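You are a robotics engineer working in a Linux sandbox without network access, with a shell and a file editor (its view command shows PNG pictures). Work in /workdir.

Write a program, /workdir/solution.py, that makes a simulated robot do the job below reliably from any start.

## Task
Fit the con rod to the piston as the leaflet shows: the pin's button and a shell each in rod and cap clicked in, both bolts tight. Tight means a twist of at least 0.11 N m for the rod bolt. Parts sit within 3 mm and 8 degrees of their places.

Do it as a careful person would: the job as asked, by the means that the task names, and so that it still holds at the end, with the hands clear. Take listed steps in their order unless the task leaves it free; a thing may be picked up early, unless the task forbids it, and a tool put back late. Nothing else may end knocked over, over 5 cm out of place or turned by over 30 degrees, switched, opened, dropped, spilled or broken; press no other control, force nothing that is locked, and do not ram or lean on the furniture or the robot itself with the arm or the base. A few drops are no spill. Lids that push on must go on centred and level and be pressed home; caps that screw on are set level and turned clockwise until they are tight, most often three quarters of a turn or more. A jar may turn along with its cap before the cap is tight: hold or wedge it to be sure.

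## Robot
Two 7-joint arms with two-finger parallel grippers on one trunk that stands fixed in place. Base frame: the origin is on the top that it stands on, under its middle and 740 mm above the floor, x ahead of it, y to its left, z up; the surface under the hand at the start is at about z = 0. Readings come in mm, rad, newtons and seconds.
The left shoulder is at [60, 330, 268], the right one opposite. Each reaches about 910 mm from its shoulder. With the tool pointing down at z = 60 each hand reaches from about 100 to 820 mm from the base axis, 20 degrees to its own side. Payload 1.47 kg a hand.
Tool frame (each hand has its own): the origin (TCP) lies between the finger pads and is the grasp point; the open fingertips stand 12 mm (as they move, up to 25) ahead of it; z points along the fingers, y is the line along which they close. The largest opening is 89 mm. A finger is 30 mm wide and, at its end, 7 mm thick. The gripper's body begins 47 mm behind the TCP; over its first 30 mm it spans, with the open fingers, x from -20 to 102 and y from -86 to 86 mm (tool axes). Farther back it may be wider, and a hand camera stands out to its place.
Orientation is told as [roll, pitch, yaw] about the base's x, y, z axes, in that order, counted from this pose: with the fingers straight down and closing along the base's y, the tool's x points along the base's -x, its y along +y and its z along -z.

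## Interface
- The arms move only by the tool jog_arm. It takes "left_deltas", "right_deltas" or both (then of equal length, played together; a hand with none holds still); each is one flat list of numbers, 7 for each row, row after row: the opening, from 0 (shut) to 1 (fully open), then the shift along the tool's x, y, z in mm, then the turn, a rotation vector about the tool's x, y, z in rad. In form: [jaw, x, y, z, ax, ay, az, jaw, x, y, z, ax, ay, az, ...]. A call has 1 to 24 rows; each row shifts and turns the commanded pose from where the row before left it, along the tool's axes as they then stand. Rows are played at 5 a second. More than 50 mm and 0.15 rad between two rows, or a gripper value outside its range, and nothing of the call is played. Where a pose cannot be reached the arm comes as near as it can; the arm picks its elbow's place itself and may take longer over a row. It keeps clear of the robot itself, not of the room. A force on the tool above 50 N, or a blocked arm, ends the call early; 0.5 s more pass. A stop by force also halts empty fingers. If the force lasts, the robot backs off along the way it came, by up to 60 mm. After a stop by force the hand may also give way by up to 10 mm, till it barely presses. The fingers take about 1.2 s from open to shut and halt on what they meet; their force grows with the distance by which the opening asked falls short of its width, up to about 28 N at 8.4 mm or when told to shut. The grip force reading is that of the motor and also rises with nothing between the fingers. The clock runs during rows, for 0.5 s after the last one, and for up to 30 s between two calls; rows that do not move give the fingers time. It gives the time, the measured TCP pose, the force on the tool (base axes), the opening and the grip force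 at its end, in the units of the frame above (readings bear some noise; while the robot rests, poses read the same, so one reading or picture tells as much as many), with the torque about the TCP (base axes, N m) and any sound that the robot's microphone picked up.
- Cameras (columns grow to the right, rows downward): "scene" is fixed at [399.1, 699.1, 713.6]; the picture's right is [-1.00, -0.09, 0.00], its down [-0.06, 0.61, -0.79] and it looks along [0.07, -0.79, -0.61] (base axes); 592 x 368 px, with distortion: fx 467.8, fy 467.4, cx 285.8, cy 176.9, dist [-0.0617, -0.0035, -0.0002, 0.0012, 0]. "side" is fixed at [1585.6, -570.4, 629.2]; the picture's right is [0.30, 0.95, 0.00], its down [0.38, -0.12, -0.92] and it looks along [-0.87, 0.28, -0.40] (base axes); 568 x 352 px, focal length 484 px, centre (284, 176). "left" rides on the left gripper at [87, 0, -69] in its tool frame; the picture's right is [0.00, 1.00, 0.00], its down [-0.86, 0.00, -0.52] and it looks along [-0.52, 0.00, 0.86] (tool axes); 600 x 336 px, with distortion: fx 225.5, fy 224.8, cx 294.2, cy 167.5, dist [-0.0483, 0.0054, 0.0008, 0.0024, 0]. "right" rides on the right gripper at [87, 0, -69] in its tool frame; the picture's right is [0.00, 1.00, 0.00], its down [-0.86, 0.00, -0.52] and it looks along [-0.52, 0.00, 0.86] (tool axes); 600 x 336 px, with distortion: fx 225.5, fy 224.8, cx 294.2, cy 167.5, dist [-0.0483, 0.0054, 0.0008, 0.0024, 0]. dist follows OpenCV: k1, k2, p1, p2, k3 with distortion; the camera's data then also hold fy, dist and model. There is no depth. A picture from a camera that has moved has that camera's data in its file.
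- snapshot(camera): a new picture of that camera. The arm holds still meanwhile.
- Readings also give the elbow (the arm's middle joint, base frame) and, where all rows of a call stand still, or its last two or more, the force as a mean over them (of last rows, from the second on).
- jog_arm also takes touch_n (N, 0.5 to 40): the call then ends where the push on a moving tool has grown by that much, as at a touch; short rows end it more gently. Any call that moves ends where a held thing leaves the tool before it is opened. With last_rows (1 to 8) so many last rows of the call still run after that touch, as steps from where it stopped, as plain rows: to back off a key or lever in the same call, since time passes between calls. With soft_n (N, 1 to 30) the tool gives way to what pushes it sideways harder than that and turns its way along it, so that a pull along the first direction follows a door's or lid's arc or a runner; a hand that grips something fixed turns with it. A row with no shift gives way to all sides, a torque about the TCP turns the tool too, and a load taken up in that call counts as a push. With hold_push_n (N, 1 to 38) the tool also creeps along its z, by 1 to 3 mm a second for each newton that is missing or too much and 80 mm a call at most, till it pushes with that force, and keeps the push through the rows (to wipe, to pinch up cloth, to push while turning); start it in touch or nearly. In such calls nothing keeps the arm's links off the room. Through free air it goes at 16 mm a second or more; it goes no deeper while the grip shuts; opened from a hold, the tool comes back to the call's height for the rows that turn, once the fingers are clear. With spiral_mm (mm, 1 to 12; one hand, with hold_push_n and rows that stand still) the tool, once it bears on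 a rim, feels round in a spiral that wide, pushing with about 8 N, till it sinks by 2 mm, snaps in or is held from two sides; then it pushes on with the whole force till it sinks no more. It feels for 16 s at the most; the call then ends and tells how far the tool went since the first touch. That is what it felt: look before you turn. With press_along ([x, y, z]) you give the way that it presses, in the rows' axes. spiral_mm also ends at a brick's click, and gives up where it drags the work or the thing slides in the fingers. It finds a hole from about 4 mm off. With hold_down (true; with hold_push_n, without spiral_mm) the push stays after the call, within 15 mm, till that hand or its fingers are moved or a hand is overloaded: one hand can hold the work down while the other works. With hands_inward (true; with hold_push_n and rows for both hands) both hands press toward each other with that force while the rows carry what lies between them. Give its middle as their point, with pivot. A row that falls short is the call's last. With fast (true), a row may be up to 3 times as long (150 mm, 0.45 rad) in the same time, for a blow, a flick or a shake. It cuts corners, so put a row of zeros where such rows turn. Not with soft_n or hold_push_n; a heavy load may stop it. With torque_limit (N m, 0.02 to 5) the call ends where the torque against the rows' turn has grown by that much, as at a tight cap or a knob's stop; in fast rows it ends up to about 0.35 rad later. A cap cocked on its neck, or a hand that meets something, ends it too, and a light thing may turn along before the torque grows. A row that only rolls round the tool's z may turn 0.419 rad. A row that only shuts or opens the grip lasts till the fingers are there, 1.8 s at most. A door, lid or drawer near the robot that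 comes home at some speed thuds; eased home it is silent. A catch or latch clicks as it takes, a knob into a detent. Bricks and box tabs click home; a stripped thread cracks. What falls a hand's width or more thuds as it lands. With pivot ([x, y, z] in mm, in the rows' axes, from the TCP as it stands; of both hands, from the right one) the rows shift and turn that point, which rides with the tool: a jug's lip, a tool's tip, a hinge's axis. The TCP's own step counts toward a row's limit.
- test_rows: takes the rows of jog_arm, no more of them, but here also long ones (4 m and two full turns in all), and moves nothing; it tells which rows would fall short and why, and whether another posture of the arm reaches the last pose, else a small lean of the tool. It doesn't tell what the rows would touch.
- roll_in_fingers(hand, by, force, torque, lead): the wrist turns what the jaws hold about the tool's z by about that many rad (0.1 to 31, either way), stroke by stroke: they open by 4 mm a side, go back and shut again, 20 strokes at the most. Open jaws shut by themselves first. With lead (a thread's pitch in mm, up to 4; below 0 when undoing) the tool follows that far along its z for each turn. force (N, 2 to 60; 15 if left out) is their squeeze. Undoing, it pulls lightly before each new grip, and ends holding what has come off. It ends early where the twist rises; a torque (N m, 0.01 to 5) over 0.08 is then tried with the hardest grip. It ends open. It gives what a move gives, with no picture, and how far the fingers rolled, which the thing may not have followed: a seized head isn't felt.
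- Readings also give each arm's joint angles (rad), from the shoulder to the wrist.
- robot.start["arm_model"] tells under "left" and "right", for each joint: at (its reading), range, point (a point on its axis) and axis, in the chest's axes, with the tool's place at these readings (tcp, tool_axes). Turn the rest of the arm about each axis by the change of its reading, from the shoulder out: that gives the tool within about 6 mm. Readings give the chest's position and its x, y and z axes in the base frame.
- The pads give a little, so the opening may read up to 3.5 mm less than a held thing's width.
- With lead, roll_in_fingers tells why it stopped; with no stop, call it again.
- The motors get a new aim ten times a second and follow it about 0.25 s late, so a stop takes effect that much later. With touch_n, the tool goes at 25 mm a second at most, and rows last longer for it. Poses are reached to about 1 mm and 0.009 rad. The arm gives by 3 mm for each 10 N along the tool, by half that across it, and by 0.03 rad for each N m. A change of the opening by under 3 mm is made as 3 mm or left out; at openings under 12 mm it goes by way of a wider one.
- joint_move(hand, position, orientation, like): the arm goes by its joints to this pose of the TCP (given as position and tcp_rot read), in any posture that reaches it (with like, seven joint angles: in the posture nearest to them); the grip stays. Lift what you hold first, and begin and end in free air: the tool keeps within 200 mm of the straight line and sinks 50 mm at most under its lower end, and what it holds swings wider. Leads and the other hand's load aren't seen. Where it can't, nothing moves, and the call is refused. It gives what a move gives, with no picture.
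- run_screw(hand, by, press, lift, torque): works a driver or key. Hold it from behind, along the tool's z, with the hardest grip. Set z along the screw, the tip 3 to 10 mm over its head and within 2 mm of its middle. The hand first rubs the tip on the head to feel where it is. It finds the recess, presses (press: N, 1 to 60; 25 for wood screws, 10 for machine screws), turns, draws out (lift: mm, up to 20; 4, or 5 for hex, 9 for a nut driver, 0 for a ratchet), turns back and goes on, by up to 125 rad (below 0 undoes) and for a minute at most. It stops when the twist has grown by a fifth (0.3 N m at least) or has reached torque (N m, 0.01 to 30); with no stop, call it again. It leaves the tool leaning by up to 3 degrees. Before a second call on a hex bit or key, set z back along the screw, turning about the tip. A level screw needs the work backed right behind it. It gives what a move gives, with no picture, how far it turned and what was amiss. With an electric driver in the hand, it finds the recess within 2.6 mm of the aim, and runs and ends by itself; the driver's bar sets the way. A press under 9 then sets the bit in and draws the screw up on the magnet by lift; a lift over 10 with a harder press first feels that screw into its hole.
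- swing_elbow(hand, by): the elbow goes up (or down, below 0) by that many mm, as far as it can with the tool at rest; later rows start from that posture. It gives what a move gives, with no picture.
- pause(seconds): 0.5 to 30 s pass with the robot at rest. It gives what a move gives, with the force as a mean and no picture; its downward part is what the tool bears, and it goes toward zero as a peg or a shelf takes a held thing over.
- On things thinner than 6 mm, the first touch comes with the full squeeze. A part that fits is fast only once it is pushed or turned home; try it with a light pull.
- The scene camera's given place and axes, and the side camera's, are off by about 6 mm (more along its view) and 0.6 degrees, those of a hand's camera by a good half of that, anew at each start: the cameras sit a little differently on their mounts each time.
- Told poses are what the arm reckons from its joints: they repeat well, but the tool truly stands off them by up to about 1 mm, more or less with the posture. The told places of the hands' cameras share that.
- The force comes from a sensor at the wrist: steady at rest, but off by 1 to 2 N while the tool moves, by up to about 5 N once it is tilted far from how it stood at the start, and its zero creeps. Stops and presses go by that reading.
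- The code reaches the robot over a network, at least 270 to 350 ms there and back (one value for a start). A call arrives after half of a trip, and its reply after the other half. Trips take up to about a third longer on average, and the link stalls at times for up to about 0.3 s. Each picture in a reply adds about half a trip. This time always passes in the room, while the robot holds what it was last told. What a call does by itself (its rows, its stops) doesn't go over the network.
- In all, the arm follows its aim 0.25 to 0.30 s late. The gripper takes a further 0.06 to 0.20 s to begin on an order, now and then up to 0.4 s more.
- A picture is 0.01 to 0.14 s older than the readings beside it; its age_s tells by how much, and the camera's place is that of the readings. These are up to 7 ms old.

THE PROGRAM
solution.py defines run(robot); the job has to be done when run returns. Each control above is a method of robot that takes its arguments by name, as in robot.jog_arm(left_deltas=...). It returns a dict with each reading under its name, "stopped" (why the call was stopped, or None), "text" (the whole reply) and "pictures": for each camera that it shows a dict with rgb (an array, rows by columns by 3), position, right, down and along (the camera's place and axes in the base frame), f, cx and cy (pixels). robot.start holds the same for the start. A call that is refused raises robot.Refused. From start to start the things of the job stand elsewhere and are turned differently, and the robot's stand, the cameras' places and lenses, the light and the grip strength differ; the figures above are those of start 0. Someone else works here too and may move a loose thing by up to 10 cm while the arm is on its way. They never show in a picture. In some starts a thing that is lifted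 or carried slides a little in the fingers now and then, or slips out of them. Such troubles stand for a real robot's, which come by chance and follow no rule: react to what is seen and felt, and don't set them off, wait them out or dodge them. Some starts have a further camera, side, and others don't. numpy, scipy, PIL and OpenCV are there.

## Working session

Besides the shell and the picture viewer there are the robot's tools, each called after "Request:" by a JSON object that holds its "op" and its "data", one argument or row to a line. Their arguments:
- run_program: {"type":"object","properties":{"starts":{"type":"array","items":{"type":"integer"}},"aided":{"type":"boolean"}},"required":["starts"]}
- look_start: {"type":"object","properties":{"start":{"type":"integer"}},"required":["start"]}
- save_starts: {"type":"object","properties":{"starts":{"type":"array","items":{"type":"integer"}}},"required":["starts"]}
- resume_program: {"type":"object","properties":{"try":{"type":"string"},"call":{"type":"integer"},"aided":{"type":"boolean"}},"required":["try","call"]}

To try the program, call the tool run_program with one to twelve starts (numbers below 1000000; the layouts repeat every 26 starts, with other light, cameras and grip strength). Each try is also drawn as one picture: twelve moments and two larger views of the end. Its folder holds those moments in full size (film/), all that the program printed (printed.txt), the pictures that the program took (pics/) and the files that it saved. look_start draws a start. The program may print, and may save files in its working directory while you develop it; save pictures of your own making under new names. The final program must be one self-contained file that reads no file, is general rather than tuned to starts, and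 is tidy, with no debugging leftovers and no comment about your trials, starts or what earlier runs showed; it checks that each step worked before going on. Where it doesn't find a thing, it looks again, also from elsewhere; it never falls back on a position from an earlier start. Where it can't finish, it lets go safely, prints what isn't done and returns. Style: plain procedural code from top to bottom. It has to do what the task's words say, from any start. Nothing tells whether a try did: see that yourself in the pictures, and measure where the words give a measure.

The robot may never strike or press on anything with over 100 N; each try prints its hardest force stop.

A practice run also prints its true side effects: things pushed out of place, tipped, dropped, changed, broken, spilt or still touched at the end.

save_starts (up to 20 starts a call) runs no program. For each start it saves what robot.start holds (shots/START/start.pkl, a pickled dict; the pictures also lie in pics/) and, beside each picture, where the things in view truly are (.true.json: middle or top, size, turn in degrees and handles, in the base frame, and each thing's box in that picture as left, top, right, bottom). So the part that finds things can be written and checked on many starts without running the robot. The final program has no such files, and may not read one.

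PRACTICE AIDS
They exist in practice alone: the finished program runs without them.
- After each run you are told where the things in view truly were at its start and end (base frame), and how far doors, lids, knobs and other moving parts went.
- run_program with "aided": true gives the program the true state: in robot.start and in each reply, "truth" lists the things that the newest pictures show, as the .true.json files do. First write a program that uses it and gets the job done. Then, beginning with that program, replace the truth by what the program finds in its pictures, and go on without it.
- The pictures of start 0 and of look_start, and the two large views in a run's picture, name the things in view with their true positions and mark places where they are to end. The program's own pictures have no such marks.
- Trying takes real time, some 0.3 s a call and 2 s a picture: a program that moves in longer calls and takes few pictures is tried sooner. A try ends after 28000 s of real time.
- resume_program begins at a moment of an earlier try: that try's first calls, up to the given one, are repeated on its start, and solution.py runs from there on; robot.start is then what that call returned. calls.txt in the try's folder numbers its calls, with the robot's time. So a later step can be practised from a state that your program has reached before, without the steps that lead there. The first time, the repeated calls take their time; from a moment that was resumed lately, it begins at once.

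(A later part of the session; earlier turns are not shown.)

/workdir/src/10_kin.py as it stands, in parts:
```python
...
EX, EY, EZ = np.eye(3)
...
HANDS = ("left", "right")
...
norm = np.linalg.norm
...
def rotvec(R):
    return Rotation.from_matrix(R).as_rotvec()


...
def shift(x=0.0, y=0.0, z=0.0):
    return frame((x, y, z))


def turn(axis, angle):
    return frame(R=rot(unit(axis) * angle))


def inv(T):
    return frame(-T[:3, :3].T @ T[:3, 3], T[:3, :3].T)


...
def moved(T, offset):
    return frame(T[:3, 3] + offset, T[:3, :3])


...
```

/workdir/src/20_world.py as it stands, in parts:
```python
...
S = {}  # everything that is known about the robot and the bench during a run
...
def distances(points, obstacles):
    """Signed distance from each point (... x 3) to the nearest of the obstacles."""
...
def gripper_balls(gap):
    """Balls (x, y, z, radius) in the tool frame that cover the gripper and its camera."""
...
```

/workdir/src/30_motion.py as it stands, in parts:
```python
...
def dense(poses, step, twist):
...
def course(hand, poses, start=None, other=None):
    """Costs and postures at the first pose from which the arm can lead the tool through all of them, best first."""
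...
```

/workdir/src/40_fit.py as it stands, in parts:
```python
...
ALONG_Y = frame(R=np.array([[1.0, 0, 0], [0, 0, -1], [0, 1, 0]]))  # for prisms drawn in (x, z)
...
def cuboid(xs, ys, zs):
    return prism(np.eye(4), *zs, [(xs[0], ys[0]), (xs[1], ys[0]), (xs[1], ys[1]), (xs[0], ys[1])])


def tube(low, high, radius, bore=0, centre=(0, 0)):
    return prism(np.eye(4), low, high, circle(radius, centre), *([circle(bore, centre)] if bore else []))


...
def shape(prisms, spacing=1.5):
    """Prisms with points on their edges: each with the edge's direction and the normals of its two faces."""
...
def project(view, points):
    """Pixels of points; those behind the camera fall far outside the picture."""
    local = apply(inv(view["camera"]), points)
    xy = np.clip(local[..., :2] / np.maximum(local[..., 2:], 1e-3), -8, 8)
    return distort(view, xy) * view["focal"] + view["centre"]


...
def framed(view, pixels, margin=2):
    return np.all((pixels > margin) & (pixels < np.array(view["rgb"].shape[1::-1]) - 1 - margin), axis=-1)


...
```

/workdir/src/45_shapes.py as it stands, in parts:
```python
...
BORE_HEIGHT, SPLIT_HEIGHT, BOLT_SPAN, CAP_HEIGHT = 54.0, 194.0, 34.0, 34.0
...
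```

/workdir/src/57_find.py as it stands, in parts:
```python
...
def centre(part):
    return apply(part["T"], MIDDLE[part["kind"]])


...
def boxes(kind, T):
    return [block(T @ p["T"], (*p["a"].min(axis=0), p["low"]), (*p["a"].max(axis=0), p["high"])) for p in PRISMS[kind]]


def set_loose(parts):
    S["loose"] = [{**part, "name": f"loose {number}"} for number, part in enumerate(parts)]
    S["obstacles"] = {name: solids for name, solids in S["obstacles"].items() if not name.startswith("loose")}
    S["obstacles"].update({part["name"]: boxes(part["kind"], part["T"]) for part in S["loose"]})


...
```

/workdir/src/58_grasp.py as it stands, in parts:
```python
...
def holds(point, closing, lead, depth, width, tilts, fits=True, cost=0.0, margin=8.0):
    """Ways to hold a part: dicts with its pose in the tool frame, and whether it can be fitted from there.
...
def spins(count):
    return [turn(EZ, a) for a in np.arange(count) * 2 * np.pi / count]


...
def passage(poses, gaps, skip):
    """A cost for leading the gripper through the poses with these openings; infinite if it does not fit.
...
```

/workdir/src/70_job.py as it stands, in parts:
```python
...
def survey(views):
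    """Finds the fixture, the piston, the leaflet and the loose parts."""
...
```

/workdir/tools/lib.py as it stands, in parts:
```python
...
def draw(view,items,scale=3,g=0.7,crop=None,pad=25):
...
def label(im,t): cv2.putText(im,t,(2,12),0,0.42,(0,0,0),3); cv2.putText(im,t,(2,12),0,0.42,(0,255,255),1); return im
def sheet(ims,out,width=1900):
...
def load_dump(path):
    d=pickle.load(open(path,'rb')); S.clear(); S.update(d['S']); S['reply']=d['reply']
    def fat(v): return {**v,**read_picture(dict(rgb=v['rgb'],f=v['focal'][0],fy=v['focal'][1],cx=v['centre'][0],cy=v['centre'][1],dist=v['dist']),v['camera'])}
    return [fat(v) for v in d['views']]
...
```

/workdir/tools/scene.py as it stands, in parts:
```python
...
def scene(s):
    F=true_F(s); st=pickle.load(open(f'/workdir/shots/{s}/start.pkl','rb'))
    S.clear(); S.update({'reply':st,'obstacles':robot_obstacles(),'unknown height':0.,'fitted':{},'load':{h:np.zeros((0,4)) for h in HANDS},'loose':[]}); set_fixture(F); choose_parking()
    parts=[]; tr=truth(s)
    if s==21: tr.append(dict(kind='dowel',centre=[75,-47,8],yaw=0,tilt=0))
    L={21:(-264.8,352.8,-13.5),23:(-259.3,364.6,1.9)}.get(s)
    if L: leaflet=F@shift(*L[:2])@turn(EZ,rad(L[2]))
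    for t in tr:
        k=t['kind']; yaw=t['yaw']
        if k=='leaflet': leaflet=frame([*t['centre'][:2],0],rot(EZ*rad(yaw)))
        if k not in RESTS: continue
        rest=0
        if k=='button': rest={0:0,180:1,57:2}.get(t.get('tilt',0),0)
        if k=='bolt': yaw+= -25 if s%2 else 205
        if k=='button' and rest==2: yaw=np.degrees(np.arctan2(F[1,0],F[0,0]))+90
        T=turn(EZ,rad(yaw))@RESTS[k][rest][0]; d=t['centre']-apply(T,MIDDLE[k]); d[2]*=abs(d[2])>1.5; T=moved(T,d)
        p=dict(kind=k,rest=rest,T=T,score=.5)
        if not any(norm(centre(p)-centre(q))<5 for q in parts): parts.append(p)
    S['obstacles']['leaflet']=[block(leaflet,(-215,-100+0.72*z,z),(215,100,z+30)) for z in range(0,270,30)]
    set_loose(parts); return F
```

```bash
cd /workdir; cat > tools/diag.py <<'E'
def why(poses,gaps,skip):
    st=np.array(dense(poses,12,.1)); balls=np.concatenate([gripper_balls(g) for g in gaps]); c=st[:,None,:3,3]+balls[:,:3]@np.swapaxes(st[:,:3,:3],1,2); o=[]
    for n,so in list(S['obstacles'].items())+[('table',None)]:
        d=(c[...,2] if so is None else distances(c,so))-balls[:,3]
        if n in skip: d[:,balls[:,3]<5]=99
        i,j=np.unravel_index(d.argmin(),d.shape)
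        if n.startswith('loose'): n=[p['kind'] for p in S['loose'] if p['name']==n][0]
        if d[i,j]<(1 if n=='table' else 7): o.append('%s %.0f %s@%d/%d'%(n,d[i,j],balls[j].round().astype(int).tolist(),i,len(st)))
    return '; '.join(o)
def diag_pick(p,ns):
    for n in ns:
        h=HOLDS[p['kind']][n]
        for gi,G in enumerate(SAME[p['kind']]):
            g=p['T']@G@inv(h['part'])
            if g[2,2]>-.45 or abs(g[2,1])>.55: continue
            poses=[moved(g,110*EZ),moved(g,50*EZ),g]
            print(' ',n,gi,'z',g[:3,2].round(1),'x',g[:3,0].round(1),why(poses,(h['open'],h['width']),[p['name']]),[course(hd,poses)[0][:1].round(1).tolist() for hd in HANDS])
E
cat > tools/t18.py <<'E'
exec(open('/workdir/tools/lib.py').read()); exec(open('/workdir/tools/scene.py').read()); exec(open('/workdir/tools/diag.py').read())
for s,k,ns in ((4,'rod',range(6)),(17,'rod',range(6)),(24,'copper shell',range(6)),(18,'copper shell',[0,1]),(18,'bright shell',[0,1,2,4]),(11,'bright shell',[0,1,2,4]),(19,'copper shell',[0,1,2,3,4,5])):
    scene(s); p=[p for p in S['loose'] if p['kind']==k][0]; print(s,k,centre(p))
    if k!='rod': set_loose([q for q in S['loose'] if 'shell' in q['kind'] or q['kind'] in('cap','bolt')]); p=[p for p in S['loose'] if p['kind']==k][0]
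    SAME[k]=SAME[k][:1] if k!='rod' else SAME[k]
    diag_pick(p,ns)
E
python3 tools/t18.py
```

```text
4 rod [ 627. -265.   12.]
  0 1 z [-0.4  0.3 -0.9] x [-0.7  0.5  0.5]  [[], [0.5]]
  1 1 z [-0.4  0.3 -0.9] x [ 0.7 -0.5 -0.5]  [[], [0.6]]
  2 1 z [-0.6  0.4 -0.7] x [-0.6  0.4  0.7]  [[], []]
  3 1 z [-0.6  0.4 -0.7] x [ 0.6 -0.4 -0.7]  [[], []]
  4 1 z [-0.3  0.2 -1. ] x [-0.8  0.5  0.3]  [[], [0.3]]
  5 1 z [-0.3  0.2 -1. ] x [ 0.8 -0.5 -0.3]  [[], [0.4]]
17 rod [ 694. -422.   12.]
  0 1 z [-0.4  0.3 -0.9] x [-0.6  0.6  0.5]  [[], []]
  1 1 z [-0.4  0.3 -0.9] x [ 0.6 -0.6 -0.5]  [[], []]
  2 1 z [-0.5  0.4 -0.7] x [-0.6  0.5  0.7]  [[], []]
  3 1 z [-0.5  0.4 -0.7] x [ 0.6 -0.5 -0.7]  [[], []]
  4 1 z [-0.2  0.2 -1. ] x [-0.7  0.6  0.3]  [[], [1.6]]
  5 1 z [-0.2  0.2 -1. ] x [ 0.7 -0.6 -0.3]  [[], [1.5]]
24 copper shell [ 786.   -611.     12.55]
  0 0 z [ 0.  0. -1.] x [0.7 0.7 0. ]  [[], []]
  1 0 z [ 0.  0. -1.] x [-0.7 -0.7  0. ]  [[], []]
  2 0 z [ 0.2  0.2 -1. ] x [0.6 0.7 0.3] table -0 [-12, -14, 22, 3]@10/11 [[], []]
  3 0 z [ 0.2  0.2 -1. ] x [-0.6 -0.7 -0.3] table -0 [12, -14, 22, 3]@10/11 [[], []]
  4 0 z [-0.2 -0.2 -1. ] x [ 0.6  0.7 -0.3] table -0 [12, -14, 22, 3]@10/11 [[], []]
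  5 0 z [-0.2 -0.2 -1. ] x [-0.6 -0.7  0.3] table -0 [-12, -14, 22, 3]@10/11 [[], []]
18 copper shell [ 674. -540.   17.]
  0 0 z [ 0.  0. -1.] x [0.6 0.8 0. ] holders -7 [4, -14, 22, 3]@10/11 [[], [0.4]]
  1 0 z [ 0.  0. -1.] x [-0.6 -0.8  0. ] holders -7 [-4, -14, 22, 3]@10/11 [[], [0.3]]
18 bright shell [ 706.   -599.     12.55]
  0 0 z [ 0.  0. -1.] x [-1.  -0.1  0. ] holders -10 [-12, 22, 21, 3]@10/11 [[], [1.0]]
  1 0 z [ 0.  0. -1.] x [1.  0.1 0. ] holders -10 [12, -22, 21, 3]@10/11 [[], [1.1]]
  2 0 z [-0.3 -0.  -1. ] x [-0.9 -0.1  0.3] holders -7 [-12, 22, 14, 3]@11/12; table -0 [-12, -14, 22, 3]@11/12 [[], []]
  4 0 z [ 0.3  0.  -1. ] x [-0.9 -0.1 -0.3] holders -8 [-4, 22, 21, 3]@11/12; table -0 [12, -14, 22, 3]@11/12 [[], [0.3]]
11 bright shell [219.   105.    12.55]
  0 0 z [ 0.  0. -1.] x [ 0.2 -1.   0. ] holders -4 [12, -22, 21, 3]@10/11 [[0.4], [0.5]]
  1 0 z [ 0.  0. -1.] x [-0.2  1.   0. ] holders -4 [-12, 22, 21, 3]@10/11 [[0.4], [0.5]]
  2 0 z [ 0.1 -0.3 -1. ] x [ 0.2 -0.9  0.3] holders -5 [12, -22, 21, 3]@10/11; table -0 [-12, -14, 22, 3]@10/11 [[0.8], [0.5]]
  4 0 z [-0.1  0.3 -1. ] x [ 0.2 -0.9 -0.3] holders -3 [12, -22, 14, 3]@10/11; table -0 [12, -14, 22, 3]@10/11 [[0.1], [0.5]]
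19 copper shell [103.    10.    12.55]
  0 0 z [ 0.  0. -1.] x [-0.9 -0.3  0. ] mast -19 [96, 7, -79, 15]@10/11 [[0.2], [0.1]]
  1 0 z [ 0.  0. -1.] x [0.9 0.3 0. ] mast -7 [-44, -9, -92, 16]@10/11; posts -2 [88, 7, -88, 15]@4/11 [[0.3], [0.3]]
  2 0 z [-0.3 -0.1 -1. ] x [-0.9 -0.3  0.3] mast 4 [12, 22, 21, 3]@1/11; posts 0 [-44, -9, -112, 16]@4/11; table -0 [-12, -14, 22, 3]@10/11 [[1.5], [1.5]]
  3 0 z [-0.3 -0.1 -1. ] x [ 0.9  0.3 -0.3] mast 4 [-12, -22, 21, 3]@1/11; posts 3 [0, 0, -160, 41]@10/11; table -0 [12, -14, 22, 3]@10/11 [[1.6], [1.7]]
  4 0 z [ 0.3  0.1 -1. ] x [-0.9 -0.3 -0.3] mast -30 [4, 27, -88, 31]@10/11; table -0 [12, -14, 22, 3]@10/11 [[1.3], [1.3]]
  5 0 z [ 0.3  0.1 -1. ] x [0.9 0.3 0.3] mast -27 [4, -27, -88, 31]@10/11; table -0 [-12, -14, 22, 3]@10/11 [[1.4], [1.4]]
```

```bash
cd /workdir; cat > tools/t19.py <<'E'
exec(open('/workdir/tools/lib.py').read()); exec(open('/workdir/tools/scene.py').read()); exec(open('/workdir/tools/diag.py').read())
for s in map(int,sys.argv[1:]):
  F=scene(s); R=F@shift(z=SPLIT_HEIGHT); S['obstacles']['rod']=boxes('rod',R); set_loose([q for q in S['loose'] if q['kind'] not in('rod','pin')])
  res=[]
  for depth,end in ((15,-21),(15,-39),(32,-38)):
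    for tilt in (50,65,78,90,102):
      for side,h in enumerate(holds((0,-4,-31.3),EX,EZ,depth,23.8,(tilt,),margin=5)):
        for G in spins(24):
          poses=[F@shift(z=54)@turn(EX,-np.pi/2)@G@shift(z=z)@inv(h['part']) for z in (-70,end)]
          if poses[0][2,2]>.1: continue
          c=passage(poses,(h['width'],h['open']),['piston','rod'])
          if c<np.inf: res.append((c,depth,end,tilt,side,round(np.degrees(rotvec(G[:3,:3])[2])),[course(hd,poses)[0][:1].round(1).tolist() for hd in HANDS],why(poses,(h['width'],h['open']),['piston','rod'])))
  print(s,'pin',len(res))
  for r in sorted([r for r in res if r[6]!=[[],[]]],key=lambda r:r[0]+min(r[6][0]+r[6][1]))[:8]: print('  %.1f'%r[0],r[1:])
  res=[]; set_loose([q for q in S['loose'] if q['kind']!='button'])
  for tilt in (20,32,45,58,66,75,90):
      for side,h in enumerate(holds((0,0,20),EX,-EZ,9.5,23.8,(tilt,),margin=5)):
        for G in spins(24):
          poses=[F@shift(0,-21.5,54)@ALONG_Y@G@shift(z=z)@inv(h['part']) for z in (18,2.5)]
          if poses[0][2,2]>.1: continue
          c=passage(poses,(h['width'],h['open']),['piston','rod'])
          if c<np.inf: res.append((c,tilt,side,round(np.degrees(rotvec(G[:3,:3])[2])),[course(hd,poses)[0][:1].round(1).tolist() for hd in HANDS],why(poses,(h['width'],h['open']),['piston','rod'])))
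  print(s,'button',len(res))
  for r in sorted([r for r in res if r[4]!=[[],[]]],key=lambda r:r[0]+min(r[4][0]+r[4][1]))[:8]: print('  %.1f'%r[0],r[1:])
E
python3 tools/t19.py 15 23
```

```text
15 pin 0
15 button 2
  2.0 (90, 1, 120, [[], [2.7]], 'piston 4 [-8, -23, -21, 8]@2/3')
  2.0 (90, 1, -120, [[2.8], []], 'piston 4 [-8, 23, -21, 8]@2/3')
23 pin 0
23 button 10
  0.2 (75, 0, -120, [[0.3], []], '')
  0.3 (75, 1, -120, [[0.4], []], '')
  0.5 (66, 0, -105, [[0.3], []], '')
  0.8 (58, 0, -105, [[0.3], []], '')
  0.8 (66, 0, -120, [[0.3], []], '')
  1.2 (75, 1, -105, [[0.1], []], 'posts 5 [0, 53, -53, 10]@2/3')
  1.4 (75, 0, -105, [[0.2], []], 'posts 4 [15, -38, -60, 17]@2/3')
  1.5 (66, 1, -105, [[0.1], []], '')
```

```bash
cd /workdir; cat > tools/t20.py <<'E'
exec(open('/workdir/tools/lib.py').read()); exec(open('/workdir/tools/scene.py').read()); exec(open('/workdir/tools/diag.py').read())
def worst(poses,gaps,skip):
    w=why(poses,gaps,skip); return min([float(x.split(' [')[0].split()[-1])-(5 if 'mast' in x or 'pedes' in x else 0) for x in w.split('; ') if x]+[7]),w
for s in map(int,sys.argv[1:]):
  F=scene(s); R=F@shift(z=SPLIT_HEIGHT); S['obstacles']['rod']=boxes('rod',R); set_loose([q for q in S['loose'] if q['kind'] not in('rod','pin')])
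  res=[]
  for depth,end in ((15,-21),(15,-42),(32,-40)):
    for tilt in (35,50,65,78,90,102):
      for side,h in enumerate(holds((0,-4,-31.3),EX,EZ,depth,23.8,(tilt,),margin=5)):
        for G in spins(24):
          poses=[F@shift(z=54)@turn(EX,-np.pi/2)@G@shift(z=z)@inv(h['part']) for z in (-68,end)]
          if poses[0][2,2]>.1: continue
          m,w=worst(poses,(h['width'],h['open']),['piston','rod'])
          res.append((m,depth,end,tilt,side,round(np.degrees(rotvec(G[:3,:3])[2])),w,poses))
  print(s,'pin',len(res))
  for r in sorted(res,key=lambda r:-r[0])[:10]: print('  ',r[:7],[course(hd,r[7])[0][:1].round(1).tolist() for hd in HANDS])
E
python3 tools/t20.py 15 23
```

```text
15 pin 468
   (-6.0, 32, -40, 102, 1, 105, 'mast -0 [6, -25, 10, 4]@0/4; posts -6 [0, 53, -53, 10]@2/4; piston -2 [-8, 23, -21, 8]@3/4') [[2.2], [1.5]]
   (-6.0, 32, -40, 102, 1, -105, 'mast -0 [6, 25, 10, 4]@0/4; posts -6 [0, -53, -53, 10]@2/4; piston -2 [-8, -23, -21, 8]@3/4') [[1.4], [2.2]]
   (-9.0, 15, -21, 78, 1, 90, 'mast -3 [12, 20, 6, 3]@0/5; posts -8 [-5, 38, -60, 17]@4/5; table -9 [0, 53, -53, 10]@0/5') [[], []]
   (-9.0, 15, -42, 78, 0, 90, 'mast -3 [-12, -20, 6, 3]@0/4; posts 2 [15, -38, -60, 17]@3/4; table -9 [0, -53, -53, 10]@0/4') [[], []]
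   (-9.0, 15, -42, 78, 1, 90, 'mast -3 [12, 20, 6, 3]@0/4; table -9 [0, 53, -53, 10]@0/4') [[], []]
   (-9.0, 15, -42, 90, 1, 90, 'mast -0 [12, 20, 21, 3]@0/4; posts -5 [-5, 38, -60, 17]@3/4; table -9 [0, 53, -53, 10]@0/4') [[], []]
   (-9.0, 32, -40, 65, 0, 90, 'mast -4 [-8, 28, -22, 8]@0/4; posts 1 [15, -38, -60, 17]@3/4; table -9 [0, -53, -53, 10]@0/4') [[1.8], [2.2]]
   (-9.0, 32, -40, 78, 1, 90, 'mast 1 [6, -25, 10, 4]@0/4; posts -6 [-5, 38, -60, 17]@3/4; table -9 [0, 53, -53, 10]@0/4') [[], []]
   (-9.0, 32, -40, 90, 0, 105, 'mast -4 [-6, 25, -8, 4]@0/4; posts -4 [0, -53, -53, 10]@3/4; piston 7 [8, -23, -21, 8]@3/4') [[], []]
   (-9.0, 32, -40, 90, 0, -105, 'mast -4 [-6, -25, -8, 4]@0/4; posts -4 [0, 53, -53, 10]@3/4; piston 7 [8, 23, -21, 8]@3/4; bolt 6 [-5, 38, -60, 17]@0/4') [[], []]
23 pin 468
   (1.0, 32, -40, 78, 0, 105, 'left pedestal 6 [-12, 20, 14, 3]@0/4; posts 4 [15, -38, -60, 17]@3/4; button 4 [4, -27, -88, 31]@0/4') [[0.2], []]
   (1.0, 32, -40, 78, 1, 105, 'left pedestal 6 [12, -20, 14, 3]@0/4; posts 6 [0, 53, -53, 10]@3/4; button 3 [4, 27, -88, 31]@0/4') [[0.1], []]
   (1.0, 32, -40, 90, 1, 120, 'left pedestal 6 [12, -20, 21, 3]@0/4; posts 5 [-44, -9, -92, 16]@3/4; piston 7 [-8, 23, -21, 8]@3/4') [[0.3], []]
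   (0.0, 32, -40, 78, 0, 120, 'left pedestal 5 [-12, 20, 6, 3]@0/4') [[0.3], []]
   (0.0, 32, -40, 78, 1, 120, 'left pedestal 5 [12, -20, 6, 3]@0/4') [[0.5], []]
   (-3.0, 32, -40, 65, 0, 105, 'left pedestal 2 [-12, 20, -2, 3]@0/4; button 1 [4, -27, -88, 31]@1/4') [[0.3], []]
   (-3.0, 32, -40, 65, 1, 105, 'left pedestal 2 [12, -20, -2, 3]@0/4; button 0 [4, 27, -88, 31]@1/4') [[0.1], []]
   (-4.0, 32, -40, 90, 0, 105, 'left pedestal 7 [-12, 20, 21, 3]@0/4; posts -4 [0, -53, -53, 10]@3/4; piston 7 [8, -23, -21, 8]@3/4') [[0.2], []]
   (-4.0, 32, -40, 90, 0, -105, 'left pedestal 6 [-12, 20, 6, 3]@0/4; posts -4 [0, 53, -53, 10]@3/4; piston 7 [8, 23, -21, 8]@3/4; dowel 1 [0, 53, -53, 10]@0/4') [[0.2], [2.3]]
   (-4.0, 32, -40, 90, 1, 105, 'left pedestal 7 [12, -20, 21, 3]@0/4; posts -4 [0, 53, -53, 10]@3/4; piston 7 [-8, 23, -21, 8]@3/4') [[0.1], []]
```

```bash
cd /workdir; cat > tools/t21.py <<'E'
exec(open('/workdir/tools/lib.py').read())
ims=[]; c=[]
for f in glob.glob('cal/[0-9]*.pkl')+glob.glob('runs/019*/survey.pkl'):
    for v in load_dump(f):
        if 'hand' not in v: continue
        p=project(v,np.array([20,0,70.])); e=v['camera'][:3,3]
        if framed(v,p,45): c.append((np.degrees(np.arctan2(e[2]-70,norm(e[:2]))),norm(e-[0,0,70]),v,p))
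M=shape([tube(0,48,46),tube(48,88,36),cuboid((-92,72),(-24,24),(84,110))],3)
last=-9
for el,d,v,p in sorted(c,key=lambda e:e[0]):
    if el-last<3 or len(ims)>=8: continue
    last=el; x,y=p.astype(int); r=45
    v=dict(v); ims.append(label(draw(v,[(M,np.eye(4),[])],scale=5,g=.45,crop=[x-r,y-r,x+r,y+r]),'%.0f %.0f %s'%(el,d,v['camera'][:3,3].round())))
sheet(ims,'v/a.png',width=1850)
E
python3 tools/t21.py
```

```text
(no output)
```

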